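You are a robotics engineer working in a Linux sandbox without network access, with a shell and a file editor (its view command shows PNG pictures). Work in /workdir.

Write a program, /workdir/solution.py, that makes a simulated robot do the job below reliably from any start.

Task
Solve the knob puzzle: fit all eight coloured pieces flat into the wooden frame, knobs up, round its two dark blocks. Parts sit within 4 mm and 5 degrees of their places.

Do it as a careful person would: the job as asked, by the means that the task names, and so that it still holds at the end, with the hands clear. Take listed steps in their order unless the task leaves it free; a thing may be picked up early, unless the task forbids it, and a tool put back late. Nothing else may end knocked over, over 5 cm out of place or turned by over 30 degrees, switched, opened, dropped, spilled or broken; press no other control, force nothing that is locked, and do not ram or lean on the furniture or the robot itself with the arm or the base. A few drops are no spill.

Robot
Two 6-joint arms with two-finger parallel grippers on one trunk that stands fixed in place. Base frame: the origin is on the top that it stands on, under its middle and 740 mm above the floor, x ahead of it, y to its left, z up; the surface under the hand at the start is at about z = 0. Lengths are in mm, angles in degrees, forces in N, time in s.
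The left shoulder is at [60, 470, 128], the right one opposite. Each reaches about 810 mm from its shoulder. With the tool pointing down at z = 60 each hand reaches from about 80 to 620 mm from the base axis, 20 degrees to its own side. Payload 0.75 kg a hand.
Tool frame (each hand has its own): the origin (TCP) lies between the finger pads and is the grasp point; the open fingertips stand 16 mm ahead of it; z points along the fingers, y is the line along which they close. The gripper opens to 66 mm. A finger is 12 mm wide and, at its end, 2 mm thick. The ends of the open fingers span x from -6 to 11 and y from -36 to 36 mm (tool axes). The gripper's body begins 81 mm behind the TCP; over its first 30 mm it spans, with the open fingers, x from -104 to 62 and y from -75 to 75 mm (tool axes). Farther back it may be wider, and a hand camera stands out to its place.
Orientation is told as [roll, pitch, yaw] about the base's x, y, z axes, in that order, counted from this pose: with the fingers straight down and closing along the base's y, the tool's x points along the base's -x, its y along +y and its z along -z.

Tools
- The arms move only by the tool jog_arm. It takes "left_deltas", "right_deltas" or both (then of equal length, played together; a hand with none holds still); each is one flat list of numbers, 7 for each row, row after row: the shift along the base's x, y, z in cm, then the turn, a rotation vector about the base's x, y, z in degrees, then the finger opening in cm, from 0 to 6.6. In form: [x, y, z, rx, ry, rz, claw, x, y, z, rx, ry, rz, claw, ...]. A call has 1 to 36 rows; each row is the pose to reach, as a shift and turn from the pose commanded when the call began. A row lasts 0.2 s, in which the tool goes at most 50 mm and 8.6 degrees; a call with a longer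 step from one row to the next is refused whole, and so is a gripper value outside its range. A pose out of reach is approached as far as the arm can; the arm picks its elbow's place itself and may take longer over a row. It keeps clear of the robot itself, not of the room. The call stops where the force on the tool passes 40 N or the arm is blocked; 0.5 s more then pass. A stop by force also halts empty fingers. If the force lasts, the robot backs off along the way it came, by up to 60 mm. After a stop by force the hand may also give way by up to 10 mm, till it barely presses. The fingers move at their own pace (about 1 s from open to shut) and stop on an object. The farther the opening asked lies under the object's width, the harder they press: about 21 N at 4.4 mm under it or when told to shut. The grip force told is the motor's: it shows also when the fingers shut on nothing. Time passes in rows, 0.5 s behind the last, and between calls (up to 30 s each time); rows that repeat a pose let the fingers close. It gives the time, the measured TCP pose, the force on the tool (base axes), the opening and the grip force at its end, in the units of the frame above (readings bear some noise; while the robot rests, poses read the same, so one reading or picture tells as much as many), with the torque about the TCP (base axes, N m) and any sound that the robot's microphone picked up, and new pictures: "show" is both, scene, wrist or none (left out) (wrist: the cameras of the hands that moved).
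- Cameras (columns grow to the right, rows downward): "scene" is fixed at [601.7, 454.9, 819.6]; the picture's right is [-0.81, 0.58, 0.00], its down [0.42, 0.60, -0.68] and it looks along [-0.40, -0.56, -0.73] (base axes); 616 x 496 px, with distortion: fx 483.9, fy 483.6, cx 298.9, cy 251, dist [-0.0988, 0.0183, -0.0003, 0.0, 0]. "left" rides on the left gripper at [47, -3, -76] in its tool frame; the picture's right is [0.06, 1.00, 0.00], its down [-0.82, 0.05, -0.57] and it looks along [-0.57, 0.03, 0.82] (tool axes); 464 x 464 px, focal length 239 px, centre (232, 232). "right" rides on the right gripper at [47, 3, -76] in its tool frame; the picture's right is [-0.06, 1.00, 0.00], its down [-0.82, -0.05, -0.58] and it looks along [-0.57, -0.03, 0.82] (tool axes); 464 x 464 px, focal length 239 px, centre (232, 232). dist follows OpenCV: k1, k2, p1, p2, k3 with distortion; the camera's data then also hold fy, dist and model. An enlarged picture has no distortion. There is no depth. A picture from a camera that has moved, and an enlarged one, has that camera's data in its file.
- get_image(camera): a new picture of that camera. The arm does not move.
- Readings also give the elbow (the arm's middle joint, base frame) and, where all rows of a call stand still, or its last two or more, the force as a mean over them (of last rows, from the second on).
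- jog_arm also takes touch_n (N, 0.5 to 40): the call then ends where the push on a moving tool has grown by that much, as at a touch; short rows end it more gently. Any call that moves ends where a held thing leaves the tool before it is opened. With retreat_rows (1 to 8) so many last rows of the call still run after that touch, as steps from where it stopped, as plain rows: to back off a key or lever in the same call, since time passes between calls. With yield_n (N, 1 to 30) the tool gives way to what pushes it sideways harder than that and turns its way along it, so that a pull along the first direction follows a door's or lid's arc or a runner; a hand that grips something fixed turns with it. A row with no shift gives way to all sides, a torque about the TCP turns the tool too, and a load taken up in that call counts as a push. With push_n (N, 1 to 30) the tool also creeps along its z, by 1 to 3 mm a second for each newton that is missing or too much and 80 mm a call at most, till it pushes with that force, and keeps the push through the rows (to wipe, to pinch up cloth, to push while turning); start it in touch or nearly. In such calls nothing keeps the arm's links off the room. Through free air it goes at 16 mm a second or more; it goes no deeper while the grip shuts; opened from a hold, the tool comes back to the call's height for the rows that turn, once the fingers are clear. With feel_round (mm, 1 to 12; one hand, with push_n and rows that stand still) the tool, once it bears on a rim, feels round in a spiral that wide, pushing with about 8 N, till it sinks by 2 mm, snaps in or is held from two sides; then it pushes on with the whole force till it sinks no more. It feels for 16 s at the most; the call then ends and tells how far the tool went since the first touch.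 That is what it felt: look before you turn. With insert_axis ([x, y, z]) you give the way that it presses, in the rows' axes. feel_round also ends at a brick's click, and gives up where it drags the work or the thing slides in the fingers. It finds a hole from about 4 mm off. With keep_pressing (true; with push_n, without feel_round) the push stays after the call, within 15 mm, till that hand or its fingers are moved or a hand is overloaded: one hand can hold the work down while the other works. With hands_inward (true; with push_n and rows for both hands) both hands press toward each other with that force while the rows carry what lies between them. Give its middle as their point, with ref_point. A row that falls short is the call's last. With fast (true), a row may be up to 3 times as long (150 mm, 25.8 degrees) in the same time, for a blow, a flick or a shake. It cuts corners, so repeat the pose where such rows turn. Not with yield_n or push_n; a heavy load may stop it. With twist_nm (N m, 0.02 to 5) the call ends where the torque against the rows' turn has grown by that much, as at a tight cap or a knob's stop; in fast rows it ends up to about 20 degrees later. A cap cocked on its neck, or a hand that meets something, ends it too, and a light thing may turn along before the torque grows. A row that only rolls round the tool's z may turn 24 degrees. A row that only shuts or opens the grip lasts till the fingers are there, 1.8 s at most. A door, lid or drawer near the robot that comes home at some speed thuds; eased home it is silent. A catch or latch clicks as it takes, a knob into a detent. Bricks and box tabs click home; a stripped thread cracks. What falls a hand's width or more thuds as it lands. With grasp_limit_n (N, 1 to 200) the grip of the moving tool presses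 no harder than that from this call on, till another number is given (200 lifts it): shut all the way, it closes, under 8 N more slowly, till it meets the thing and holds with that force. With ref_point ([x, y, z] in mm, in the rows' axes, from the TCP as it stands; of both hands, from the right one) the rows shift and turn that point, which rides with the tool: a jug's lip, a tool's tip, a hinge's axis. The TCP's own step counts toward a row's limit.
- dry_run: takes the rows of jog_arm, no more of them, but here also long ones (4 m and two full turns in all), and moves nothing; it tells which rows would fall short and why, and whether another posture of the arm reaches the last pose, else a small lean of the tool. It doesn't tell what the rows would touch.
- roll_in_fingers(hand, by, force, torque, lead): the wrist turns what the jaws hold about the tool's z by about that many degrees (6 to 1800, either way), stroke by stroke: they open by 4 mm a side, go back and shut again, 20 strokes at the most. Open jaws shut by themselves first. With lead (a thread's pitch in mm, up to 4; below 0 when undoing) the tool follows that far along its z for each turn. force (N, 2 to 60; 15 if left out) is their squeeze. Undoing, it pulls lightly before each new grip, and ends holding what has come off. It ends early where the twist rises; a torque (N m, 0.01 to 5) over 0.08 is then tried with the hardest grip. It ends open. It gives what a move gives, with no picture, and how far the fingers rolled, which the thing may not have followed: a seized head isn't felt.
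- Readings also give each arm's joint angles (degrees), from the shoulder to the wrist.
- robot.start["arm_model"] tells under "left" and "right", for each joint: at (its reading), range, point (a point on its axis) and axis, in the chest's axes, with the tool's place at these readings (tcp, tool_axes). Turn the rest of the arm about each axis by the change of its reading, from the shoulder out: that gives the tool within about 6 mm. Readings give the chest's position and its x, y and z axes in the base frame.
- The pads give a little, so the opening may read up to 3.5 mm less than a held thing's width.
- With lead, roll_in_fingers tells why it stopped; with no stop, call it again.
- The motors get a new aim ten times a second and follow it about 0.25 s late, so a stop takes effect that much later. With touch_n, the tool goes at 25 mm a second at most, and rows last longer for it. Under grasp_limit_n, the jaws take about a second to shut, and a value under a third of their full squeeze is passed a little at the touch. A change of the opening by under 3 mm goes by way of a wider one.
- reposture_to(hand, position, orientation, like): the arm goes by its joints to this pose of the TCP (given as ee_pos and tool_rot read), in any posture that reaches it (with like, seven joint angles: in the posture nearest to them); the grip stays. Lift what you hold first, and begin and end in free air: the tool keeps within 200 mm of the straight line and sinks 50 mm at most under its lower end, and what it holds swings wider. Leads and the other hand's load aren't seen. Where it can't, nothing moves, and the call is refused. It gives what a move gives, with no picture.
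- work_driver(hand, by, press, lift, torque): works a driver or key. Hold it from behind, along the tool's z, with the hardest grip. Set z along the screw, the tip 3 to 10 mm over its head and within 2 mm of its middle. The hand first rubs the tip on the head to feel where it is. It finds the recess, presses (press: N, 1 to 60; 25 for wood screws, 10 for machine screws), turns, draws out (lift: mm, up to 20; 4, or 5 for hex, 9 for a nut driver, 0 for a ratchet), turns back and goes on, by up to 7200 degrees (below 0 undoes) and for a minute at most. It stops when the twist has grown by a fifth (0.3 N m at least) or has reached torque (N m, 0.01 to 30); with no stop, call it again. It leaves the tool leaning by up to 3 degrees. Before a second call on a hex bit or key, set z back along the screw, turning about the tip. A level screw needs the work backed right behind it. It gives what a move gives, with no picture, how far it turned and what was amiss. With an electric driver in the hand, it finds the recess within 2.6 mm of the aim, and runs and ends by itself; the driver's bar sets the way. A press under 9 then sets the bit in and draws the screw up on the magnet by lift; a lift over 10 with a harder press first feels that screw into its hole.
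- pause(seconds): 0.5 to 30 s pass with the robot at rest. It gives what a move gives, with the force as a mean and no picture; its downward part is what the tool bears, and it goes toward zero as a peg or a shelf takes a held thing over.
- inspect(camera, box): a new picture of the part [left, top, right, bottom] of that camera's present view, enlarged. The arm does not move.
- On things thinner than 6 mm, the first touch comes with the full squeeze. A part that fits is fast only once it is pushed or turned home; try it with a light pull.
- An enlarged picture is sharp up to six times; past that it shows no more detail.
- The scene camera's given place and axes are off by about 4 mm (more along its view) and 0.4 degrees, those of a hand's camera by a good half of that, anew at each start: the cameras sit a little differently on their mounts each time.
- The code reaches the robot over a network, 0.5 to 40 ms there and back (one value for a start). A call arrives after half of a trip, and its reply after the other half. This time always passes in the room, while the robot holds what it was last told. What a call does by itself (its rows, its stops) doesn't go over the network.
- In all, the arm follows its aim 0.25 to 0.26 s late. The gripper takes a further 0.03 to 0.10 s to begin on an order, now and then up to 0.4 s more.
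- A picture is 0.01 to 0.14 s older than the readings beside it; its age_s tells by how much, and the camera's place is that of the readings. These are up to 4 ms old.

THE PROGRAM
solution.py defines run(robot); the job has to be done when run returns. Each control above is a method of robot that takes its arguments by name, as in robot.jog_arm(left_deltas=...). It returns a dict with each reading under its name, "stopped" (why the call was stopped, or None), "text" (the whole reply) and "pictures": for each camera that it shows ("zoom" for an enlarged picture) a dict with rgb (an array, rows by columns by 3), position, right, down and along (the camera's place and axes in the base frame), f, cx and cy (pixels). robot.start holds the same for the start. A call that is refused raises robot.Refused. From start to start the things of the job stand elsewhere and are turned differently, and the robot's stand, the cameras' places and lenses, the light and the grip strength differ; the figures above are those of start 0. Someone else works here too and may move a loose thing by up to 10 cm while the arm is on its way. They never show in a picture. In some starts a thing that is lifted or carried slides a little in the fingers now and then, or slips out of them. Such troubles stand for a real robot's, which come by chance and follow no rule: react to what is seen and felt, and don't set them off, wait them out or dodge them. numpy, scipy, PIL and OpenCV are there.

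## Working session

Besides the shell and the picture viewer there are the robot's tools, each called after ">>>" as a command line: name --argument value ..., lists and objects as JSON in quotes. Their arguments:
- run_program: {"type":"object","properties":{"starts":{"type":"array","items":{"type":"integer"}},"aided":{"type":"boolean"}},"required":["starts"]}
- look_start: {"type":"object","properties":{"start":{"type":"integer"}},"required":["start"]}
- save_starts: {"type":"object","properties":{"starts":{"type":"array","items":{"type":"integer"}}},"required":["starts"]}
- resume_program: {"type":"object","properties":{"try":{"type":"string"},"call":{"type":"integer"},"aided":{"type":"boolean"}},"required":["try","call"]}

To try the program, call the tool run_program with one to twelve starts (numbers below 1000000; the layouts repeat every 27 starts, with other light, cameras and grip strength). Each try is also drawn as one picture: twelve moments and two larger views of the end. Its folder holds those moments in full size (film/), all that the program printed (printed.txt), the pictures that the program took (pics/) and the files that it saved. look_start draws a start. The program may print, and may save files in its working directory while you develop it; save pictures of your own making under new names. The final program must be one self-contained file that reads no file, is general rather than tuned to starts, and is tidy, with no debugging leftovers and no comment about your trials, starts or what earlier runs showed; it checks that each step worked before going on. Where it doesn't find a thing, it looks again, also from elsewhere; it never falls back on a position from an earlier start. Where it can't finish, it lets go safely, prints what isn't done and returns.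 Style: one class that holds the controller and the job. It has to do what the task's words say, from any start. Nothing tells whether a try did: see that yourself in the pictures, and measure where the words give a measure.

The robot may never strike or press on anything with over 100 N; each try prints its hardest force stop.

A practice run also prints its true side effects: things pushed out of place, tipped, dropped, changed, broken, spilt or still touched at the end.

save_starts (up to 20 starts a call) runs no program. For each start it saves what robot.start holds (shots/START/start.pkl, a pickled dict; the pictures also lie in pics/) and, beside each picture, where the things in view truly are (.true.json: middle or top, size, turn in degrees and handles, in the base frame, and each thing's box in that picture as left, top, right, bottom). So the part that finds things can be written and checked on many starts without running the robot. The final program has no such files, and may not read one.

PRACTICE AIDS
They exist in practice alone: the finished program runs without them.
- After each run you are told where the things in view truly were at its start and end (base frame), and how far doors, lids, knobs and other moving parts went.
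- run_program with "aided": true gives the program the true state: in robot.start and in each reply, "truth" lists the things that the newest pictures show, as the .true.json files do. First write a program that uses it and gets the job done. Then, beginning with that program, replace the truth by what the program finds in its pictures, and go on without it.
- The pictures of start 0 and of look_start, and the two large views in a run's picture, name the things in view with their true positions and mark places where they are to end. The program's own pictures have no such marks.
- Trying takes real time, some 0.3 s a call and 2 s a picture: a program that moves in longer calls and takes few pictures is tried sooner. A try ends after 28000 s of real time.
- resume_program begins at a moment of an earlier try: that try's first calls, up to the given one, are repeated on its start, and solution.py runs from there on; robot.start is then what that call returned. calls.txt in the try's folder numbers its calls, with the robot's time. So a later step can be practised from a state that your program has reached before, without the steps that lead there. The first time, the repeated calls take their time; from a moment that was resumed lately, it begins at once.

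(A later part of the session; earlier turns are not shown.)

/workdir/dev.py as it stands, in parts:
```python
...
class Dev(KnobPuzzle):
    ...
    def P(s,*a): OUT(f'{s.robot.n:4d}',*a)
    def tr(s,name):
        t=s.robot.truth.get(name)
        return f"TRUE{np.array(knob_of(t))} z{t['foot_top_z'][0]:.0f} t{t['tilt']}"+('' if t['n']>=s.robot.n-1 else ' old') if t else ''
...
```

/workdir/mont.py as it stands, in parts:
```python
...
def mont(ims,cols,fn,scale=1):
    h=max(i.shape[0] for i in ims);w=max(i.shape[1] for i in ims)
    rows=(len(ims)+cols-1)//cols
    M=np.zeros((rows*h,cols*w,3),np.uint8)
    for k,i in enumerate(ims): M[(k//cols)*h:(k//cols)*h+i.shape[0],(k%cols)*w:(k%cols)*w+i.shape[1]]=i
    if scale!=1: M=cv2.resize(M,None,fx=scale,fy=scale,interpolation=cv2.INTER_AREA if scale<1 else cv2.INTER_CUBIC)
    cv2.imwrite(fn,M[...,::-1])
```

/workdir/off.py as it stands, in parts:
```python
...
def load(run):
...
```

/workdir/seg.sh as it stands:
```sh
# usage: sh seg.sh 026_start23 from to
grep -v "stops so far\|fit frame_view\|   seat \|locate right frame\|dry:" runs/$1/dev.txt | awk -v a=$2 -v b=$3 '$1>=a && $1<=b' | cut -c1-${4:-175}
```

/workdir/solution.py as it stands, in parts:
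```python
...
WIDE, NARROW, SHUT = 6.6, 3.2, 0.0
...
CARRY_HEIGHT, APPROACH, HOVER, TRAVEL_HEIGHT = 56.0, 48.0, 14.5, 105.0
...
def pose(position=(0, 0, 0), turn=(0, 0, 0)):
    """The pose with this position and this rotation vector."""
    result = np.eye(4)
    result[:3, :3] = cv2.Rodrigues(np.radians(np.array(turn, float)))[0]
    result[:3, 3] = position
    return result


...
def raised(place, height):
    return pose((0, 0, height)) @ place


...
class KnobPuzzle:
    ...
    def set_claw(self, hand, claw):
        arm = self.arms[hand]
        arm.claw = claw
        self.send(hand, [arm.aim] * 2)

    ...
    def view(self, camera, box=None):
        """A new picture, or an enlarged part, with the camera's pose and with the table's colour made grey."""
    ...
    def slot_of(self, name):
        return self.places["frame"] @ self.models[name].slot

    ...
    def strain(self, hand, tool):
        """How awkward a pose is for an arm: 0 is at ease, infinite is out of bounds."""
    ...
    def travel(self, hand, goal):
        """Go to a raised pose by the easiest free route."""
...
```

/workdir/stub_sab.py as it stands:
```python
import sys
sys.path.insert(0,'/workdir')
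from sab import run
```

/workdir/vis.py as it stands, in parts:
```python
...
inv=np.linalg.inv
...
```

```bash
cd /workdir && grep "PLAN\|LOWER\|SIGHT.*up \([5-9]\|1[0-3]\)\.\|TROUBLE\|SPOT" runs/029_start226/dev.txt | cut -c1-190
```

```text
  31 PLAN red right 168 lean 15 True 6.4 cpu2
  70   LOWER red (-0.8 -0.3 11.5 F-0) (-0.8 1.0 7.6 F-2) (-1.1 0.5 7.4 F0) (-0.1 0.5 3.8 F0) (-0.6 0.4 1.7 F-1) (0.3 0.2 0.2 F0)
  91 PLAN pink right 156 lean 15 True 2.9 cpu2
 132   LOWER pink (-0.1 -0.5 14.5 F-1) (0.5 -1.1 10.7 F0) (0.5 -1.2 9.8 F-0) (1.2 -1.4 9.5 F4)
 134   SIGHT [1.7 -1.3 9.5 y-0.2 t0.2] aside 2.2 up 9.6 TRUE[ 541. -139.   76.] z20 t1
 146   LOWER pink (0.1 -0.5 11.3 F-1) (0.8 -0.9 9.8 F1) (-0.3 0.6 5.7 F-1) (0.4 -0.6 6.1 F1) (0.3 -1.2 2.3 F0) (1.2 -0.7 -0.5 F-0)
 167 PLAN yellow right 300 lean -8 True 3.4 cpu3
 206   LOWER yellow (-0.0 -0.7 12.4 F-1) (0.2 0.8 7.8 F-2) (-0.4 0.3 6.5 F-1) (-0.1 -0.0 6.6 F-1) (-0.0 -0.9 0.5 F-0) (0.4 -0.9 0.4 F1)
 227 PLAN blue right 180 lean 8 True 1.4 cpu3
 268   LOWER blue (-0.6 0.4 11.5 F-1) (-0.6 -0.8 11.8 F-1) (1.0 -1.0 10.8 F1)
 270   SIGHT [0.5 -2.1 10.9 y0.3 t0.2] aside 2.2 up 11.0 TRUE[ 513.5 -174.    77. ] z20 t1
 279   LOWER blue (0.8 0.0 13.0 F-1) (0.1 -0.3 10.2 F2) (0.1 -1.1 10.5 F-1)
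 281   SIGHT [-0.1 -1.3 10.6 y0.4 t0.3] aside 1.3 up 10.6 TRUE[ 513.3 -174.1   76. ] z19 t2
 290   LOWER blue (-0.2 -0.1 10.1 F-1) (-0.1 -0.3 10.3 F-1) (0.0 -0.9 10.3 F3) (-0.8 -1.2 8.6 F3)
 292   SIGHT [-0.3 -1.2 8.8 y0.5 t0.9] aside 1.3 up 9.3 TRUE[ 513.5 -175.    77. ] z17 t4
 293 TROUBLE RuntimeError('the blue piece does not go in')
 303 SPOT [539.0 -391.1 0.0 y-84.1 t0.0] cpu7
 310   LOWER blue (-0.6 0.4 11.9 F-1) (-0.2 0.3 10.8 F-1) (-0.5 1.0 9.4 F3) (-0.4 1.3 8.9 F4)
 339 PLAN orange right 168 lean 0 True 0.7 cpu4
 377   LOWER orange (-0.4 -0.0 12.2 F-1) (-0.6 -0.1 9.5 F-0) (-0.5 -0.6 7.7 F-1) (0.8 -0.2 4.4 F-0) (0.3 -0.7 1.4 F-0) (0.9 -0.7 0.7 F2)
 398 PLAN purple right 252 lean 22 True 5.9 cpu5
 434   LOWER purple (-0.2 0.5 13.6 F-1) (0.4 -0.4 12.8 F-0) (0.6 -1.2 12.6 F0)
 436   SIGHT [1.0 -1.3 13.0 y-0.1 t0.4] aside 1.7 up 13.1 TRUE[ 480.  -227.5   77. ] z24 t1
 444   LOWER purple (0.2 -0.4 15.4 F0) (0.1 -1.0 11.0 F-0) (0.2 0.2 11.3 F-0)
 446   SIGHT [0.4 -0.0 11.8 y0.1 t0.3] aside 0.5 up 11.8 TRUE[ 478.  -228.5   77. ] z21 t1
 457   LOWER purple (0.8 -1.2 14.3 F-1) (0.2 -1.6 11.1 F0) (-0.2 0.0 9.1 F-1) (-0.1 -0.4 4.8 F-1) (0.3 -1.0 4.4 F-0) (0.4 -1.7 2.6 F-1)
 478 PLAN green right 156 lean 15 True 2.3 cpu3
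 523   LOWER green (-0.4 -0.2 13.1 F0) (0.1 0.1 12.3 F-1) (-0.2 -0.4 9.3 F1) (0.1 -0.2 8.2 F-0)
 525   SIGHT [-0.1 -0.7 8.5 y-0.4 t0.1] aside 0.9 up 8.6 TRUE[ 566.1 -208.7   76. ] z18 t1
 535   LOWER green (-0.1 0.1 11.7 F-0) (0.1 -0.2 9.7 F-1) (-0.5 0.9 6.8 F-0) (0.6 -0.1 6.6 F-1) (0.6 -0.9 6.4 F6)
 537   SIGHT [1.2 -0.9 7.0 y-0.2 t1.6] aside 1.5 up 7.3 TRUE[ 567.1 -207.7   76. ] z16 t1
 549   LOWER green (0.9 -0.5 11.2 F-0) (-0.5 0.9 10.9 F-1) (-0.2 0.5 5.5 F-1) (-0.2 0.6 3.3 F-1) (0.2 0.2 2.0 F-1) (0.2 0.0 1.9 F2)
 570 PLAN white right 72 lean 36 True 8.5 cpu6
 598 TROUBLE RuntimeError('the frame is not where it was')
 604 SPOT [348.0 -68.7 0.0 y154.1 t0.0] cpu6
 612   LOWER white (-0.1 -0.1 12.6 F-1) (0.8 -0.1 9.4 F-2) (-0.3 -0.1 6.6 F-1) (-0.5 -0.4 4.7 F-0) (-0.7 -0.8 4.9 F-0)
 639 PLAN blue right 120 lean 8 True 1.6 cpu6
 681   LOWER blue (-0.8 -0.1 11.2 F-0) (0.1 0.6 9.6 F0) (-1.0 -0.2 3.0 F-1) (0.4 0.3 2.8 F-1) (-0.4 0.4 2.0 F-0) (0.2 -0.4 0.7 F-1)
 702 PLAN white right 156 lean 0 True 1.2 cpu7
 739   LOWER white (0.0 -0.0 15.0 F-0) (-0.8 0.4 12.6 F-1) (-0.8 -0.0 8.7 F-0) (-0.0 -0.5 4.9 F0) (0.7 -0.4 5.5 F-0)
 741   SIGHT [0.9 -0.4 5.4 y-0.7 t0.9] aside 1.2 up 5.7 TRUE[ 522.2 -217.4   76. ] z15 t1
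 751   LOWER white (-0.1 -0.3 14.4 F-1) (-0.7 -0.7 10.7 F-0) (1.3 -0.6 10.6 F-0)
 753   SIGHT [1.1 -0.9 10.4 y-0.3 t0.4] aside 1.5 up 10.5 TRUE[ 523.2 -217.4   76. ] z20 t0
 765   LOWER white (0.1 0.2 13.5 F-1) (1.0 -0.5 12.4 F1) (0.7 -1.0 9.9 F0) (0.8 -0.8 7.2 F-1) (0.5 -0.2 5.9 F0)
 767   SIGHT [0.2 -0.1 6.2 y-0.7 t0.2] aside 0.6 up 6.3 TRUE[ 522.2 -217.4   76. ] z16 t1
 768 TROUBLE RuntimeError('the white piece does not go in')
 773 SPOT [348.5 -87.5 0.0 y157.9 t0.0] cpu9
 782   LOWER white (0.6 -0.3 10.1 F0) (-0.4 -0.3 9.1 F0) (-0.4 -0.8 7.8 F-1) (-0.0 0.5 4.3 F-1) (-0.1 0.3 2.4 F0) (-0.0 -1.7 2.5 F1)
 807 PLAN white right 204 lean 8 True 1.4 cpu7
 845   LOWER white (-0.0 -0.9 13.3 F0) (-0.6 0.6 7.7 F-1) (-0.6 -0.1 6.7 F-1) (1.0 -0.3 6.7 F-1) (1.1 -0.5 6.6 F2)
 847   SIGHT [0.9 -0.5 6.2 y-0.2 t0.5] aside 1.1 up 6.3 TRUE[ 522.2 -217.4   76. ] z16 t1
 861   LOWER white (0.6 -0.6 12.7 F-1) (0.9 -0.4 12.1 F-0) (-0.3 -0.1 7.3 F-0) (0.9 -0.1 4.1 F-0) (-0.1 -0.3 2.6 F-0) (0.1 -0.4 0.8 F-0)
```

```bash
cd /workdir && cat > sab.py <<'EOF'
from dev import *
import dev,random
class Sab(Dev):
    """practice only: let a piece fall somewhere over the frame, to exercise the recovery"""
    drops=0; calls=0
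    def insert(s,name):
        rng=random.Random(str(s.robot.start['right_ee_pos'])); when=sorted(rng.sample(range(1,9),2)); when[1]+=1
        s.calls+=1
        if s.calls not in when: return super().insert(name)
        rng=random.Random(str(s.robot.start['right_ee_pos'])+name+str(s.calls)); arm=s.arms['right']; a=rng.uniform(0,6.28); r=rng.uniform(0,45)
        goal=raised(s.slot_of(name), APPROACH+4) @ inv(arm.grip); g=pose((r*np.cos(a),r*np.sin(a),0))@goal
        s.travel("right", g if np.isfinite(s.strain('right',g)) else goal)
        s.set_claw('right',1.7); s.set_claw('right',SHUT); s.view('scene'); s.view('right')
        s.P('SABOTAGE drop',name,'seated',len(s.seated),s.tr(name)); raise RuntimeError('it was dropped')
def run(robot): dev.run(robot,Sab)
EOF
cp stub_sab.py solution.py
```

```text
(no output)
```

>>> run_program --starts '[228,229,230,231,232,233,234,235]' --aided true

```text
start 228: the program ran to its end; ended at 2262 s after 1716 calls; force stops 1, the hardest at 48 N; side effects: none; picture: runs/030_start228/film.png
truly, at the start (base frame, mm): wooden puzzle frame middle [334.0, -268.0, 9.0], turned 19.0 degrees; red puzzle piece middle [324.0, 40.0, 16.0], turned 142.0 degrees; blue puzzle piece middle [511.0, -308.0, 16.0], turned 126.0 degrees; yellow puzzle piece middle [227.0, -437.0, 16.0], turned -165.0 degrees; green puzzle piece middle [626.0, -94.0, 16.0], turned -99.0 degrees; orange puzzle piece middle [121.0, -289.0, 16.0], turned -115.0 degrees; pink puzzle piece middle [416.0, -12.0, 16.0], turned -31.0 degrees; purple puzzle piece middle [443.0, -436.0, 16.0], turned -36.0 degrees; white puzzle piece middle [497.0, -177.0, 16.0], turned -53.0 degrees; brown capacitor middle [361.0, 211.0, 29.0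], turned -90.0 degrees; green terminal block middle [413.0, 213.0, 20.0], turned -90.0 degrees; yellow fuse middle [361.0, 247.0, 19.0], turned -90.0 degrees; green terminal block middle [413.0, 255.0, 20.0], turned -90.0 degrees; pink parts holder middle [385.0, 255.0, 8.0], turned -90.0 degrees; blue fuse middle [361.0, 275.0, 19.0], turned -90.0 degrees; red fuse middle [361.0, 303.0, 19.0], turned -90.0 degrees
truly, at the end (base frame, mm): wooden puzzle frame middle [338.0, -266.0, 9.0], turned 20.0 degrees; red puzzle piece middle [389.0, -289.0, 26.0], turned 20.0 degrees; blue puzzle piece middle [341.0, -243.0, 26.0], turned 20.0 degrees; yellow puzzle piece middle [375.0, -220.0, 26.0], turned 20.0 degrees; green puzzle piece middle [324.0, -314.0, 26.0], turned 20.0 degrees; orange puzzle piece middle [309.0, -244.0, 26.0], turned 20.0 degrees; pink puzzle piece middle [379.0, -261.0, 26.0], turned 19.0 degrees; purple puzzle piece middle [285.0, -264.0, 26.0], turned 20.0 degrees; white puzzle piece middle [220.0, -140.0, 5.0], turned 123.0 degrees; red fuse middle [361.0, 303.0, 19.0], turned -90.0 degrees; blue fuse middle [361.0, 275.0, 19.0], turned -90.0 degrees; yellow fuse middle [361.0, 247.0, 19.0], turned -90.0 degrees; green terminal block middle [413.0, 297.0, 20.0], turned -90.0 degrees; brown capacitor middle [361.0, 211.0, 29.0], turned -90.0 degrees; pink parts holder middle [385.0, 255.0, 8.0], turned -90.0 degrees; green terminal block middle [413.0, 255.0, 20.0], turned -90.0 degrees
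Looking again, since it was dropped.
Looking again, since it was dropped.
Looking again, since the white piece's knob is not between the fingers.
Looking again, since the purple piece's knob is not between the fingers.
Looking again, since the right arm was stopped: stopped in row 3 (right hand): the force on the tool passed its limit at 48 N (the readings are from after the stop); the commanded pose is now the measured one.
Looking again, since the purple piece's knob is not between the fingers.
Looking again, since the white piece was lost from sight.
Looking again, since the purple piece is not seen upright in the fingers.
Looking again, since the white piece is not where it was.
Looking again, since the white piece's knob is not between the fingers.
Looking again, since the white piece's knob is not between the fingers.
Looking again, since the white piece's knob is not between the fingers.
Looking again, since the white piece is not where it was.
Looking again, since the white piece is not where it was.
Looking again, since the white piece is not where it was.
Looking again, since the white piece's knob is not between the fingers.
Looking again, since the white piece's knob is not between the fingers.
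Looking again, since the white piece's knob is not between the fingers.
Looking again, since the white piece is not where it was.
Looking again, since the white piece is not where it was.
Looking again, since the white piece is not where it was.
Looking again, since the white piece is not where it was.
Not done: seating white.
seated 7 calls 1716

start 229: the program ran to its end; ended at 1717 s after 1214 calls; force stops 2, the hardest at 59 N; side effects: none; picture: runs/030_start229/film.png
truly, at the start (base frame, mm): wooden puzzle frame middle [355.0, -295.0, 9.0], turned -87.0 degrees; red puzzle piece middle [280.0, -129.0, 16.0], turned 156.0 degrees; blue puzzle piece middle [532.0, -313.0, 16.0], turned 163.0 degrees; yellow puzzle piece middle [500.0, -217.0, 16.0], turned 40.0 degrees; green puzzle piece middle [212.0, 57.0, 16.0], turned -103.0 degrees; orange puzzle piece middle [119.0, -181.0, 16.0], turned -124.0 degrees; pink puzzle piece middle [390.0, -18.0, 16.0], turned -68.0 degrees; purple puzzle piece middle [407.0, -498.0, 16.0], turned 155.0 degrees; white puzzle piece middle [492.0, -128.0, 16.0], turned 168.0 degrees; brown capacitor middle [361.0, 211.0, 29.0], turned -90.0 degrees; green terminal block middle [413.0, 213.0, 20.0], turned -90.0 degrees; yellow fuse middle [361.0, 247.0, 19.0], turned -90.0 degrees; blue fuse middle [361.0, 275.0, 19.0], turned -90.0 degrees; pink parts holder middle [385.0, 255.0, 8.0], turned -90.0 degrees; red fuse middle [361.0, 303.0, 19.0], turned -90.0 degrees; green terminal block middle [413.0, 297.0, 20.0], turned -90.0 degrees
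truly, at the end (base frame, mm): wooden puzzle frame middle [356.0, -295.0, 9.0], turned -87.0 degrees; red puzzle piece middle [319.0, -337.0, 26.0], turned -86.0 degrees; blue puzzle piece middle [377.0, -303.0, 26.0], turned -87.0 degrees; yellow puzzle piece middle [390.0, -343.0, 26.0], turned -87.0 degrees; green puzzle piece middle [315.0, -268.0, 26.0], turned -85.0 degrees; orange puzzle piece middle [386.0, -273.0, 26.0], turned -87.0 degrees; pink puzzle piece middle [350.0, -335.0, 26.0], turned -86.0 degrees; purple puzzle piece middle [262.0, -99.0, 20.0], turned 92.0 degrees; white puzzle piece middle [346.0, -275.0, 26.0], turned -87.0 degrees; red fuse middle [361.0, 303.0, 19.0], turned -90.0 degrees; blue fuse middle [361.0, 275.0, 19.0], turned -90.0 degrees; yellow fuse middle [361.0, 247.0, 19.0], turned -90.0 degrees; green terminal block middle [413.0, 297.0, 20.0], turned -90.0 degrees; brown capacitor middle [361.0, 211.0, 29.0], turned -90.0 degrees; pink parts holder middle [385.0, 255.0, 8.0], turned -90.0 degrees; green terminal block middle [413.0, 213.0, 20.0], turned -90.0 degrees
Looking again, since it was dropped.
Looking again, since it was dropped.
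Looking again, since the purple piece was lost from sight.
Looking again, since the purple piece is not seen upright in the fingers.
Looking again, since the purple piece is not where it was.
Looking again, since the purple piece is not where it was.
Looking again, since the right arm was stopped: stopped in row 8 (right hand): the force on the tool passed its limit at 59 N (the readings are from after the stop); the commanded pose is now the measured one.
Looking again, since the purple piece is not where it was.
Looking again, since the purple piece is not where it was.
Looking again, since the purple piece is not where it was.
Looking again, since the purple piece is not where it was.
Looking again, since something is in the right hand's way.
Looking again, since the purple piece is not where it was.
Looking again, since the purple piece is not where it was.
Looking again, since the purple piece was lost from sight.
Looking again, since the purple piece is not where it was.
Looking again, since the purple piece is not where it was.
Looking again, since the purple piece is not where it was.
Looking again, since the right arm was stopped: stopped in row 8 (right hand): the force on the tool passed its limit at 51 N (the readings are from after the stop); the commanded pose is now the measured one.
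Looking again, since the purple piece is not where it was.
Looking again, since the purple piece is not where it was.
Looking again, since the purple piece is not where it was.
Looking again, since the purple piece is not where it was.
Not done: seating purple.
seated 7 calls 1214

start 230: the program ran to its end; ended at 1134 s after 861 calls; force stops 0; side effects: none; picture: runs/030_start230/film.png
truly, at the start (base frame, mm): wooden puzzle frame middle [403.0, -288.0, 9.0], turned -36.0 degrees; red puzzle piece middle [359.0, -35.0, 16.0], turned -88.0 degrees; blue puzzle piece middle [80.0, -279.0, 16.0], turned 88.0 degrees; yellow puzzle piece middle [328.0, -610.0, 16.0], turned 10.0 degrees; green puzzle piece middle [179.0, -137.0, 16.0], turned -110.0 degrees; orange puzzle piece middle [236.0, -523.0, 16.0], turned 157.0 degrees; pink puzzle piece middle [136.0, 16.0, 16.0], turned -161.0 degrees; purple puzzle piece middle [144.0, -581.0, 16.0], turned -3.0 degrees; white puzzle piece middle [235.0, 6.0, 16.0], turned -39.0 degrees; brown capacitor middle [261.0, 111.0, 29.0], turned -90.0 degrees; green terminal block middle [313.0, 113.0, 20.0], turned -90.0 degrees; yellow fuse middle [261.0, 147.0, 19.0], turned -90.0 degrees; green terminal block middle [313.0, 155.0, 20.0], turned -90.0 degrees; pink parts holder middle [285.0, 155.0, 8.0], turned -90.0 degrees; blue fuse middle [261.0, 175.0, 19.0], turned -90.0 degrees; green terminal block middle [313.0, 197.0, 20.0], turned -90.0 degrees
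truly, at the end (base frame, mm): wooden puzzle frame middle [403.0, -288.0, 9.0], turned -36.0 degrees; red puzzle piece middle [412.0, -344.0, 26.0], turned -36.0 degrees; blue puzzle piece middle [424.0, -278.0, 26.0], turned -36.0 degrees; yellow puzzle piece middle [461.0, -293.0, 26.0], turned -37.0 degrees; green puzzle piece middle [355.0, -302.0, 26.0], turned -36.0 degrees; orange puzzle piece middle [406.0, -252.0, 26.0], turned -36.0 degrees; pink puzzle piece middle [429.0, -320.0, 26.0], turned -36.0 degrees; purple puzzle piece middle [376.0, -242.0, 26.0], turned -36.0 degrees; white puzzle piece middle [382.0, -284.0, 26.0], turned -37.0 degrees; red fuse middle [261.0, 203.0, 19.0], turned -90.0 degrees; green terminal block middle [313.0, 197.0, 20.0], turned -90.0 degrees; purple stepper driver middle [315.0, 549.0, 12.0], turned -180.0 degrees; blue fuse middle [261.0, 175.0, 19.0], turned -90.0 degrees; control board leaflet middle [514.0, 390.0, 133.0], turned -90.0 degrees; yellow fuse middle [261.0, 147.0, 19.0], turned -90.0 degrees; green terminal block middle [313.0, 155.0, 20.0], turned -90.0 degrees
Looking again, since it was dropped.
Looking again, since it was dropped.
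Looking again, since the orange piece is not where it was.
Looking again, since something is in the right hand's way.
Looking again, since the white piece is not seen upright in the fingers.
All eight pieces are seated.
seated 8 calls 861

start 231: the program ran to its end; ended at 862 s after 660 calls; force stops 0; side effects: none; picture: runs/030_start231/film.png
truly, at the start (base frame, mm): wooden puzzle frame middle [436.0, -264.0, 9.0], turned -165.0 degrees; red puzzle piece middle [233.0, -267.0, 16.0], turned -79.0 degrees; blue puzzle piece middle [365.0, -419.0, 16.0], turned -30.0 degrees; yellow puzzle piece middle [245.0, -168.0, 16.0], turned 166.0 degrees; green puzzle piece middle [293.0, -32.0, 16.0], turned 32.0 degrees; orange puzzle piece middle [265.0, -490.0, 16.0], turned -179.0 degrees; pink puzzle piece middle [407.0, -54.0, 16.0], turned -176.0 degrees; purple puzzle piece middle [152.0, -166.0, 16.0], turned 103.0 degrees; white puzzle piece middle [379.0, 78.0, 16.0], turned -9.0 degrees; control board leaflet middle [614.0, 490.0, 133.0], turned -90.0 degrees; red fuse middle [361.0, 303.0, 19.0], turned -90.0 degrees; green terminal block middle [413.0, 297.0, 20.0], turned -90.0 degrees; purple stepper driver middle [415.0, 649.0, 12.0], turned -180.0 degrees; blue fuse middle [361.0, 275.0, 19.0], turned -90.0 degrees; green terminal block middle [413.0, 255.0, 20.0], turned -90.0 degrees; black relay middle [335.0, 680.0, 18.0], turned -96.0 degrees
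truly, at the end (base frame, mm): wooden puzzle frame middle [436.0, -264.0, 9.0], turned -165.0 degrees; red puzzle piece middle [387.0, -236.0, 26.0], turned -165.0 degrees; blue puzzle piece middle [432.0, -286.0, 26.0], turned -163.0 degrees; yellow puzzle piece middle [395.0, -306.0, 26.0], turned -165.0 degrees; green puzzle piece middle [455.0, -217.0, 26.0], turned -165.0 degrees; orange puzzle piece middle [465.0, -288.0, 26.0], turned -165.0 degrees; pink puzzle piece middle [394.0, -264.0, 26.0], turned -165.0 degrees; purple puzzle piece middle [490.0, -270.0, 26.0], turned -165.0 degrees; white puzzle piece middle [454.0, -249.0, 26.0], turned -165.0 degrees; red fuse middle [361.0, 303.0, 19.0], turned -90.0 degrees; blue fuse middle [361.0, 275.0, 19.0], turned -90.0 degrees; yellow fuse middle [361.0, 247.0, 19.0], turned -90.0 degrees; green terminal block middle [413.0, 297.0, 20.0], turned -90.0 degrees; brown capacitor middle [361.0, 211.0, 29.0], turned -90.0 degrees; pink parts holder middle [385.0, 255.0, 8.0], turned -90.0 degrees; green terminal block middle [413.0, 255.0, 20.0], turned -90.0 degrees
Looking again, since it was dropped.
Looking again, since the right arm was stopped: stopped in row 7 (right hand): the held thing left the tool; the commanded pose is now the measured one.
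Looking again, since it was dropped.
All eight pieces are seated.
seated 8 calls 660

start 232: the program ran to its end; ended at 778 s after 576 calls; force stops 0; side effects: none; picture: runs/030_start232/film.png
truly, at the start (base frame, mm): wooden puzzle frame middle [354.0, -176.0, 9.0], turned -75.0 degrees; red puzzle piece middle [407.0, 10.0, 16.0], turned -82.0 degrees; blue puzzle piece middle [523.0, -337.0, 16.0], turned -13.0 degrees; yellow puzzle piece middle [210.0, -233.0, 16.0], turned 171.0 degrees; green puzzle piece middle [279.0, 45.0, 16.0], turned -3.0 degrees; orange puzzle piece middle [263.0, -445.0, 16.0], turned 52.0 degrees; pink puzzle piece middle [523.0, -235.0, 16.0], turned 40.0 degrees; purple puzzle piece middle [406.0, -400.0, 16.0], turned 104.0 degrees; white puzzle piece middle [484.0, -7.0, 16.0], turned 175.0 degrees; brown capacitor middle [361.0, 211.0, 29.0], turned -90.0 degrees; green terminal block middle [413.0, 213.0, 20.0], turned -90.0 degrees; yellow fuse middle [361.0, 247.0, 19.0], turned -90.0 degrees; green terminal block middle [413.0, 255.0, 20.0], turned -90.0 degrees; pink parts holder middle [385.0, 255.0, 8.0], turned -90.0 degrees; blue fuse middle [361.0, 275.0, 19.0], turned -90.0 degrees; red fuse middle [361.0, 303.0, 19.0], turned -90.0 degrees
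truly, at the end (base frame, mm): wooden puzzle frame middle [354.0, -176.0, 9.0], turned -75.0 degrees; red puzzle piece middle [326.0, -225.0, 26.0], turned -75.0 degrees; blue puzzle piece middle [376.0, -180.0, 26.0], turned -75.0 degrees; yellow puzzle piece middle [396.0, -216.0, 26.0], turned -75.0 degrees; green puzzle piece middle [308.0, -157.0, 26.0], turned -76.0 degrees; orange puzzle piece middle [378.0, -148.0, 26.0], turned -75.0 degrees; pink puzzle piece middle [355.0, -217.0, 26.0], turned -75.0 degrees; purple puzzle piece middle [361.0, -122.0, 26.0], turned -75.0 degrees; white puzzle piece middle [340.0, -159.0, 26.0], turned -76.0 degrees; red fuse middle [361.0, 303.0, 19.0], turned -90.0 degrees; blue fuse middle [361.0, 275.0, 19.0], turned -90.0 degrees; yellow fuse middle [361.0, 247.0, 19.0], turned -90.0 degrees; green terminal block middle [413.0, 297.0, 20.0], turned -90.0 degrees; brown capacitor middle [361.0, 211.0, 29.0], turned -90.0 degrees; pink parts holder middle [385.0, 255.0, 8.0], turned -90.0 degrees; green terminal block middle [413.0, 255.0, 20.0], turned -90.0 degrees
Looking again, since it was dropped.
Looking again, since it was dropped.
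All eight pieces are seated.
seated 8 calls 576

start 233: the program ran to its end; ended at 877 s after 663 calls; force stops 0; side effects: none; picture: runs/030_start233/film.png
truly, at the start (base frame, mm): wooden puzzle frame middle [267.0, -180.0, 9.0], turned 8.0 degrees; red puzzle piece middle [442.0, -210.0, 16.0], turned 47.0 degrees; blue puzzle piece middle [473.0, -338.0, 16.0], turned 130.0 degrees; yellow puzzle piece middle [261.0, -15.0, 16.0], turned -71.0 degrees; green puzzle piece middle [142.0, -17.0, 16.0], turned 63.0 degrees; orange puzzle piece middle [194.0, -409.0, 16.0], turned 1.0 degrees; pink puzzle piece middle [539.0, 75.0, 16.0], turned -126.0 degrees; purple puzzle piece middle [362.0, -509.0, 16.0], turned 18.0 degrees; white puzzle piece middle [361.0, 30.0, 16.0], turned 128.0 degrees; brown capacitor middle [361.0, 211.0, 29.0], turned -90.0 degrees; green terminal block middle [413.0, 213.0, 20.0], turned -90.0 degrees; yellow fuse middle [361.0, 247.0, 19.0], turned -90.0 degrees; green terminal block middle [413.0, 255.0, 20.0], turned -90.0 degrees; pink parts holder middle [385.0, 255.0, 8.0], turned -90.0 degrees; blue fuse middle [361.0, 275.0, 19.0], turned -90.0 degrees; red fuse middle [361.0, 303.0, 19.0], turned -90.0 degrees
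truly, at the end (base frame, mm): wooden puzzle frame middle [267.0, -180.0, 9.0], turned 8.0 degrees; red puzzle piece middle [313.0, -212.0, 26.0], turned 8.0 degrees; blue puzzle piece middle [275.0, -158.0, 26.0], turned 8.0 degrees; yellow puzzle piece middle [313.0, -142.0, 26.0], turned 8.0 degrees; green puzzle piece middle [244.0, -223.0, 26.0], turned 9.0 degrees; orange puzzle piece middle [244.0, -152.0, 26.0], turned 8.0 degrees; pink puzzle piece middle [308.0, -183.0, 26.0], turned 9.0 degrees; purple puzzle piece middle [216.0, -166.0, 26.0], turned 9.0 degrees; white puzzle piece middle [249.0, -191.0, 26.0], turned 8.0 degrees; red fuse middle [361.0, 303.0, 19.0], turned -90.0 degrees; blue fuse middle [361.0, 275.0, 19.0], turned -90.0 degrees; yellow fuse middle [361.0, 247.0, 19.0], turned -90.0 degrees; green terminal block middle [413.0, 297.0, 20.0], turned -90.0 degrees; brown capacitor middle [361.0, 211.0, 29.0], turned -90.0 degrees; pink parts holder middle [385.0, 255.0, 8.0], turned -90.0 degrees; green terminal block middle [413.0, 255.0, 20.0], turned -90.0 degrees
Looking again, since it was dropped.
Looking again, since it was dropped.
All eight pieces are seated.
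seated 8 calls 663

start 234: the program ran to its end; ended at 2071 s after 1504 calls; force stops 0; side effects: none; picture: runs/030_start234/film.png
truly, at the start (base frame, mm): wooden puzzle frame middle [367.0, -206.0, 9.0], turned -164.0 degrees; red puzzle piece middle [148.0, 98.0, 16.0], turned -71.0 degrees; blue puzzle piece middle [400.0, -402.0, 16.0], turned -26.0 degrees; yellow puzzle piece middle [149.0, -244.0, 16.0], turned 83.0 degrees; green puzzle piece middle [224.0, -107.0, 16.0], turned -84.0 degrees; orange puzzle piece middle [260.0, -489.0, 16.0], turned -41.0 degrees; pink puzzle piece middle [143.0, -98.0, 16.0], turned -31.0 degrees; purple puzzle piece middle [221.0, -360.0, 16.0], turned -59.0 degrees; white puzzle piece middle [333.0, 33.0, 16.0], turned -163.0 degrees; control board leaflet middle [514.0, 490.0, 133.0], turned -90.0 degrees; green terminal block middle [313.0, 297.0, 20.0], turned -90.0 degrees; purple stepper driver middle [315.0, 649.0, 12.0], turned -180.0 degrees; green terminal block middle [313.0, 255.0, 20.0], turned -90.0 degrees; blue fuse middle [261.0, 275.0, 19.0], turned -90.0 degrees; pink parts holder middle [285.0, 255.0, 8.0], turned -90.0 degrees; yellow fuse middle [261.0, 247.0, 19.0], turned -90.0 degrees
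truly, at the end (base frame, mm): wooden puzzle frame middle [368.0, -206.0, 9.0], turned -164.0 degrees; red puzzle piece middle [318.0, -178.0, 26.0], turned -164.0 degrees; blue puzzle piece middle [364.0, -227.0, 26.0], turned -164.0 degrees; yellow puzzle piece middle [327.0, -248.0, 26.0], turned -164.0 degrees; green puzzle piece middle [385.0, -159.0, 26.0], turned -164.0 degrees; orange puzzle piece middle [395.0, -229.0, 26.0], turned -164.0 degrees; pink puzzle piece middle [327.0, -207.0, 26.0], turned -164.0 degrees; purple puzzle piece middle [421.0, -211.0, 26.0], turned -164.0 degrees; white puzzle piece middle [385.0, -191.0, 26.0], turned -164.0 degrees; blue fuse middle [261.0, 275.0, 19.0], turned -90.0 degrees; yellow fuse middle [261.0, 247.0, 19.0], turned -90.0 degrees; green terminal block middle [313.0, 255.0, 20.0], turned -90.0 degrees; pink parts holder middle [285.0, 255.0, 8.0], turned -90.0 degrees; brown capacitor middle [261.0, 211.0, 29.0], turned -90.0 degrees; green terminal block middle [313.0, 213.0, 20.0], turned -90.0 degrees; control board leaflet middle [514.0, 490.0, 133.0], turned -90.0 degrees
Looking again, since it was dropped.
Looking again, since something is in the right hand's way.
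Looking again, since something is in the right hand's way.
Looking again, since something is in the right hand's way.
Looking again, since the red piece was lost from sight.
Looking again, since the green piece is not where it was.
Looking again, since it was dropped.
Looking again, since the green piece is not where it was.
Looking again, since the green piece is not where it was.
Looking again, since the green piece is not where it was.
Looking again, since something is in the right hand's way.
Looking again, since something is in the right hand's way.
Looking again, since the green piece is not where it was.
Looking again, since something is in the right hand's way.
Looking again, since the green piece's knob is not between the fingers.
Looking again, since the green piece's knob is not between the fingers.
Looking again, since the green piece's knob is not between the fingers.
Looking again, since the green piece is not where it was.
Looking again, since something is in the right hand's way.
Looking again, since something is in the right hand's way.
All eight pieces are seated.
seated 8 calls 1504

start 235: the program ran to its end; ended at 1021 s after 722 calls; force stops 0; side effects: none; picture: runs/030_start235/film.png
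truly, at the start (base frame, mm): wooden puzzle frame middle [369.0, -71.0, 9.0], turned 86.0 degrees; red puzzle piece middle [196.0, -48.0, 16.0], turned 128.0 degrees; blue puzzle piece middle [270.0, -505.0, 16.0], turned -151.0 degrees; yellow puzzle piece middle [16.0, -181.0, 16.0], turned 15.0 degrees; green puzzle piece middle [274.0, 116.0, 16.0], turned -176.0 degrees; orange puzzle piece middle [213.0, -361.0, 16.0], turned -155.0 degrees; pink puzzle piece middle [212.0, -178.0, 16.0], turned -143.0 degrees; purple puzzle piece middle [395.0, -308.0, 16.0], turned -163.0 degrees; white puzzle piece middle [392.0, 145.0, 16.0], turned 148.0 degrees; green terminal block middle [313.0, 213.0, 20.0], turned -90.0 degrees; brown capacitor middle [261.0, 211.0, 29.0], turned -90.0 degrees; green terminal block middle [313.0, 255.0, 20.0], turned -90.0 degrees; yellow fuse middle [261.0, 247.0, 19.0], turned -90.0 degrees; pink parts holder middle [285.0, 255.0, 8.0], turned -90.0 degrees; green terminal block middle [313.0, 297.0, 20.0], turned -90.0 degrees
truly, at the end (base frame, mm): wooden puzzle frame middle [369.0, -71.0, 9.0], turned 86.0 degrees; red puzzle piece middle [412.0, -34.0, 26.0], turned 86.0 degrees; blue puzzle piece middle [350.0, -59.0, 26.0], turned 85.0 degrees; yellow puzzle piece middle [344.0, -19.0, 26.0], turned 86.0 degrees; green puzzle piece middle [407.0, -103.0, 26.0], turned 86.0 degrees; orange puzzle piece middle [338.0, -88.0, 26.0], turned 85.0 degrees; pink puzzle piece middle [383.0, -32.0, 26.0], turned 86.0 degrees; purple puzzle piece middle [345.0, -120.0, 26.0], turned 85.0 degrees; white puzzle piece middle [378.0, -91.0, 26.0], turned 85.0 degrees; red fuse middle [261.0, 303.0, 19.0], turned -90.0 degrees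; blue fuse middle [261.0, 275.0, 19.0], turned -90.0 degrees; green terminal block middle [313.0, 297.0, 20.0], turned -90.0 degrees; yellow fuse middle [261.0, 247.0, 19.0], turned -90.0 degrees; green terminal block middle [313.0, 255.0, 20.0], turned -90.0 degrees; pink parts holder middle [285.0, 255.0, 8.0], turned -90.0 degrees; brown capacitor middle [261.0, 211.0, 29.0], turned -90.0 degrees
Looking again, since it was dropped.
Looking again, since it was dropped.
All eight pieces are seated.
seated 8 calls 722
```

```bash
cd /workdir && cp main.py solution.py; grep -h SABOTAGE runs/030_start*/dev.txt | cut -c1-120; python - <<'EOF'
import json,glob
f=sorted(glob.glob('/workdir/shots/0/pics/*.true.json'))[0]
d=json.load(open(f)); 
d=d if isinstance(d,list) else list(d.values())[0]
print([t for t in d if 'red puzzle' in t['name']])
EOF
grep -n "def knob_of" -A8 vis.py; cat mont.py | head -20
```

```text
 214 SABOTAGE drop orange seated 2 TRUE[ 283.5 -199.1   19. ] z18 t0
 425 SABOTAGE drop white seated 4 TRUE[ 278.8 -286.5   16. ] z9 t41
 188 SABOTAGE drop blue seated 2 TRUE[ 394.7 -287.4  -88. ] z10 t10
 358 SABOTAGE drop purple seated 4 TRUE[ 380.7 -232.9 -169. ] z10 t90
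 118 SABOTAGE drop pink seated 1 TRUE[ 420. -287.  -21.] z9 t12
 357 SABOTAGE drop orange seated 4 TRUE[ 428.9 -241.6  -44. ] z9 t38
 173 SABOTAGE drop yellow seated 2 TRUE[ 448.9 -295.4 -171. ] z10 t18
 575 SABOTAGE drop blue seated 7 TRUE[ 444.6 -272.5 -163. ] z3 t28
 124 SABOTAGE drop yellow seated 1 TRUE[ 397.1 -206.8  -38. ] z18 t0
 239 SABOTAGE drop blue seated 2 TRUE[ 362.5 -172.4  -73. ] z10 t0
  58 SABOTAGE drop red seated 0 TRUE[ 328. -229.    0.] z18 t0
 290 SABOTAGE drop orange seated 3 TRUE[ 248.9 -104.2    9. ] z17 t6
 394 SABOTAGE drop green seated 5 TRUE[ 354.4  -83.9 -170. ] z0 t90
 894 SABOTAGE drop red seated 6 TRUE[ 255.1 -182.2 -169. ] z0 t26
 420 SABOTAGE drop purple seated 5 TRUE[ 351.1 -109.    96. ] z18 t10
 570 SABOTAGE drop white seated 6 TRUE[ 409.6 -100.    86. ] z18 t5
187:def knob_of(t):
188-    name=t['name'].split()[0]
189-    if name=='wooden': return (*t['centre'][:2],t['yaw'])
190-    c,k=SH[name]; c=np.array(c); off=(np.array(k)-(c.max(0)+c.min(0))/2)*20
191-    return (*(np.array(t['centre'][:2])+rv((0,0,t['yaw']))[:2,:2]@off),t['yaw'])
import pickle,sys,cv2,numpy as np
def mont(ims,cols,fn,scale=1):
    h=max(i.shape[0] for i in ims);w=max(i.shape[1] for i in ims)
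    rows=(len(ims)+cols-1)//cols
    M=np.zeros((rows*h,cols*w,3),np.uint8)
    for k,i in enumerate(ims): M[(k//cols)*h:(k//cols)*h+i.shape[0],(k%cols)*w:(k%cols)*w+i.shape[1]]=i
    if scale!=1: M=cv2.resize(M,None,fx=scale,fy=scale,interpolation=cv2.INTER_AREA if scale<1 else cv2.INTER_CUBIC)
    cv2.imwrite(fn,M[...,::-1])Traceback (most recent call last):
  File "<stdin>", line 5, in <module>
TypeError: 'float' object is not iterable
```

```bash
cd /workdir && sh seg.sh 030_start228 425 640 140 | grep -v "locate scene\|OVERVIEW\|fit sight\|UNSEATED.*n0\|settle\|sh0.00" | grep -v "UNSEATED" | head -40
```

```text
 425 SABOTAGE drop white seated 4 TRUE[ 278.8 -286.5   16. ] z9 t41
 425 TROUBLE RuntimeError('it was dropped')
 457   locate right red None TRUE[330.2  47.9 142. ] z0 t0
 457   locate right pink None TRUE[416. -12. -31.] z0 t0
 457   locate right white [278.4 -281.5 15.0 y17.2 t0.0] sh0.66 n56 sc33 TRUE[ 278.8 -286.5   16. ] z9 t41
 457   locate right red None TRUE[330.2  47.9 142. ] z0 t0
 457   locate right pink None TRUE[416. -12. -31.] z0 t0
 471   locate right red [336.4 40.1 1.2 y142.1 t0.2] sh0.95 n82 sc75 TRUE[330.2  47.9 142. ] z0 t0
 473   locate right pink None TRUE[416. -12. -31.] z0 t0
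 475   locate right pink None TRUE[416. -12. -31.] z0 t0
 477   locate right pink None TRUE[416. -12. -31.] z0 t0
 492 PLAN white right 120 lean 0 True 0.7 cpu5
 498   locate right white [279.9 -280.8 9.6 y15.9 t7.8] sh0.98 n52 sc48 TRUE[ 278.8 -286.5   16. ] z9 t41
 502     pick white [281.0 -281.6 12.1 y15.9 t10.2] sh0.65 n42 sc26 near 0.99 t10.3 TRUE[ 278.8 -286.5   16. ] z9 t41
 505     pick white [280.9 -284.2 11.9 y18.4 t11.9] sh0.60 n39 sc23 near 1.00 t12.1 TRUE[ 279.1 -287.5   19. ] z9 t39
 510 TROUBLE RuntimeError("the white piece's knob is not between the fingers")
 543   locate right red None TRUE[330.2  47.9 142. ] z0 t0
 543   locate right pink None TRUE[416. -12. -31.] z0 t0
 543   locate right purple [271.8 -262.2 8.7 y20.3 t0.0] sh0.71 n68 sc45 TRUE[ 270.1 -258.2   21. ] z10 t0
 543   locate right white [278.9 -284.8 16.9 y23.1 t0.1] sh0.71 n68 sc43 TRUE[ 280.6 -288.8   23. ] z9 t39
 543   locate right red None TRUE[330.2  47.9 142. ] z0 t0
 543   locate right pink None TRUE[416. -12. -31.] z0 t0
 557   locate right red [335.2 40.8 1.5 y142.0 t0.4] sh0.97 n83 sc75 TRUE[330.2  47.9 142. ] z0 t0
 559   locate right pink None TRUE[416. -12. -31.] z0 t0
 561   locate right pink None TRUE[416. -12. -31.] z0 t0
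 563   locate right pink None TRUE[416. -12. -31.] z0 t0
 578 PLAN purple right 108 lean 0 True 0.6 cpu5
 583   locate right purple [272.7 -263.2 9.8 y20.4 t0.0] sh0.58 n53 sc31 TRUE[ 270.1 -258.2   21. ] z10 t0
 587     pick purple [272.4 -262.8 10.8 y20.2 t0.1] sh0.59 n53 sc30 near 1.18 t6.5 TRUE[ 270.1 -258.2   21. ] z10 t0
 590     pick purple [272.1 -262.8 10.9 y20.2 t0.1] sh0.56 n48 sc26 near 1.18 t5.6 TRUE[ 270.1 -258.2   21. ] z10 t0
 594 TROUBLE RuntimeError("the purple piece's knob is not between the fingers")
 629   locate right red None TRUE[330.2  47.9 142. ] z0 t0
 629   locate right pink None TRUE[416. -12. -31.] z0 t0
 629   locate right purple [272.3 -262.2 9.1 y20.5 t0.0] sh0.69 n66 sc42 TRUE[ 271.1 -258.2   21. ] z10 t0
 629   locate right white [280.9 -283.8 17.4 y21.9 t0.0] sh0.71 n68 sc42 TRUE[ 282.5 -288.5   22. ] z9 t39
 629   locate right red None TRUE[330.2  47.9 142. ] z0 t0
 629   locate right pink None TRUE[416. -12. -31.] z0 t0
```

```bash
cd /workdir && cat > t32.py <<'EOF'
import pickle,sys,numpy as np,cv2
from mont import mont
ims=[]
for run,n in (('228',425),('229',358),('230',357),('231',575),('234',394),('234',894)):
    K=pickle.load(open(f'runs/030_start{run}/fits.pkl','rb'))
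    v=[k['view'] for k in K if k['caller']=='frame_view' and k['view']['n']>n][0]
    ims.append(cv2.resize(np.array(v['rgb']),(400,400)))
mont(ims,3,'pics/drops.png')
EOF
python t32.py
```

```text
(no output)
```

View /workdir/pics/drops.png

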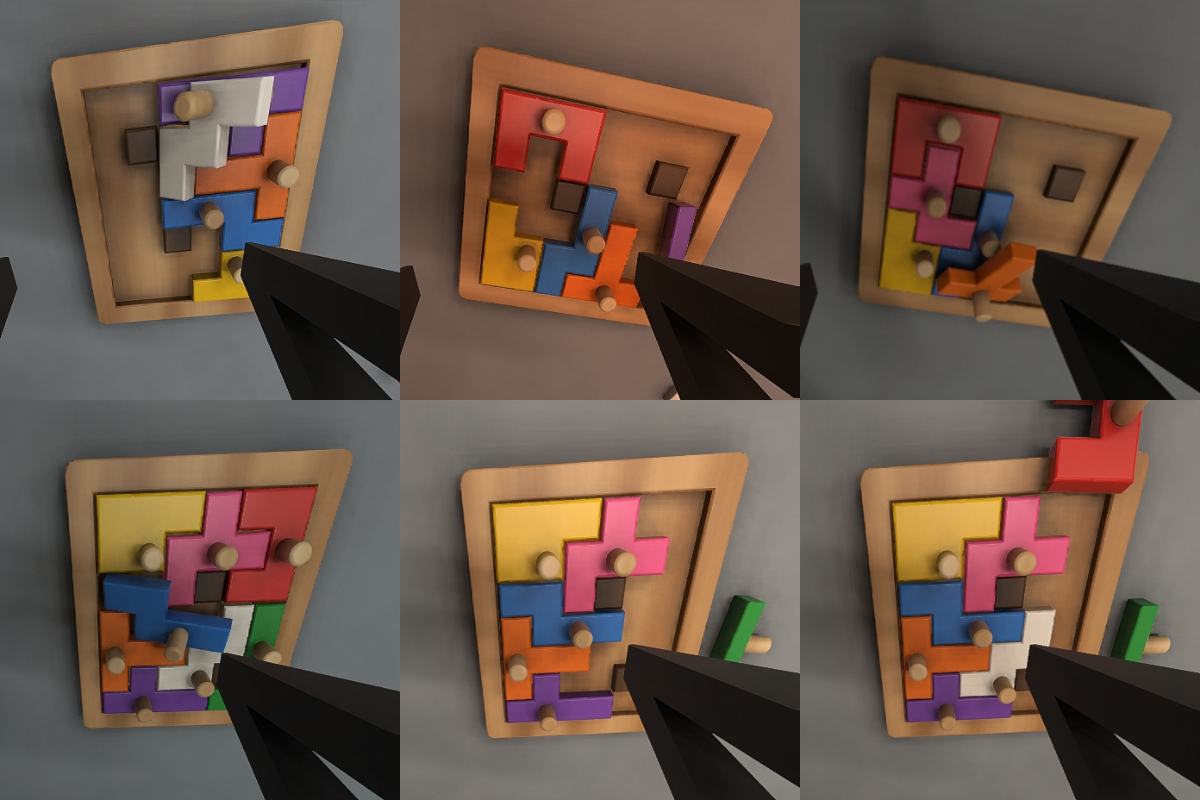

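```bash
cd /workdir
cat off.py | head -30; python - <<'EOF'
import pickle
K=pickle.load(open('/workdir/runs/030_start228/fits.pkl','rb'))
print([k['truth'] for k in K if k['name']=='white' and k['view']['n']>450][0])
EOF
cat ed.py
```

```text
import pickle,copy
from main import *
from mont import mont
np.set_printoptions(suppress=True,linewidth=200,precision=2)
def short(T): return f'[{T[0,3]:.1f} {T[1,3]:.1f} {T[2,3]:.1f} y{yaw_of(T):.1f} t{tilt_of(T):.1f}]'
START=pickle.load(open('shots/0/start.pkl','rb'))
def new(): return KnobPuzzle(SimpleNamespace(start=START))
def load(run):
    K=pickle.load(open(f'runs/{run}/fits.pkl','rb')); V={}
    for k in K:
        vs=k.get('views',[k['view']]); k['views']=[]
        for v in vs:
            if v['n'] not in V: V[v['n']]=np.float32(v['rgb'])/k['tb']
            k['views'].append(SimpleNamespace(**v,image=V[v['n']]))
        k['view']=k['views'][-1]; k['n']=k['view'].n
    return K
def residuals(p,view,name,place,others,reach=1.5):
    kinds,pairs,normals,scale=p.outline(view,name,place,others or {})
    E=np.zeros((len(kinds),2))
    for kind in set(kinds):
        s=kinds==kind
        for c in (0,1): E[s,c]=p.find_edges(view,kind,p.project(view,apply(place,pairs[s,c])),normals[s],max(2,round(reach*np.median(scale))))
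    c=abs(E).argmin(1); r=np.arange(len(c)); e=E[r,c]; f=np.isfinite(e); points=pairs[r,c]
    return kinds,points,p.project(view,apply(place,points)),normals,scale,np.where(f,e,0),f
def draw(p,view,items,others,k=2,gain=1.3):
    im=cv2.resize(np.uint8(np.clip(view.rgb*gain,0,255)),None,fx=k,fy=k,interpolation=cv2.INTER_CUBIC)
    for name,place in items.items():
        kinds,points,pixels,normals,scale,e,f=residuals(p,view,name,place,others)
        for (u,v),ee,ff in zip(pixels,e,f):
            cv2.circle(im,(int((u+.5)*k*16-8),int((v+.5)*k*16-8)),20,(0,255,0) if ff and abs(ee)<1 else (255,0,255) if ff else (0,255,255),-1,cv2.LINE_AA,4)
{'name': 'white puzzle piece', 'centre': [298.0, -281.0, 41.0], 'size': [59.0, 59.0, 32.0], 'yaw': 16.0, 'tilt': 41, 'foot_top_z': [9.0, 73.0], 'n': 457}
def sub(f,*pairs):
    s=open(f).read()
    for a,b in pairs:
        assert s.count(a)==1,(f,a,s.count(a))
        s=s.replace(a,b)
    open(f,'w').write(s)
def between(f,a,b,new):
    s=open(f).read(); i=s.index(a); j=s.index(b,i) if b else len(s)
    open(f,'w').write(s[:i]+new+s[j:])
```

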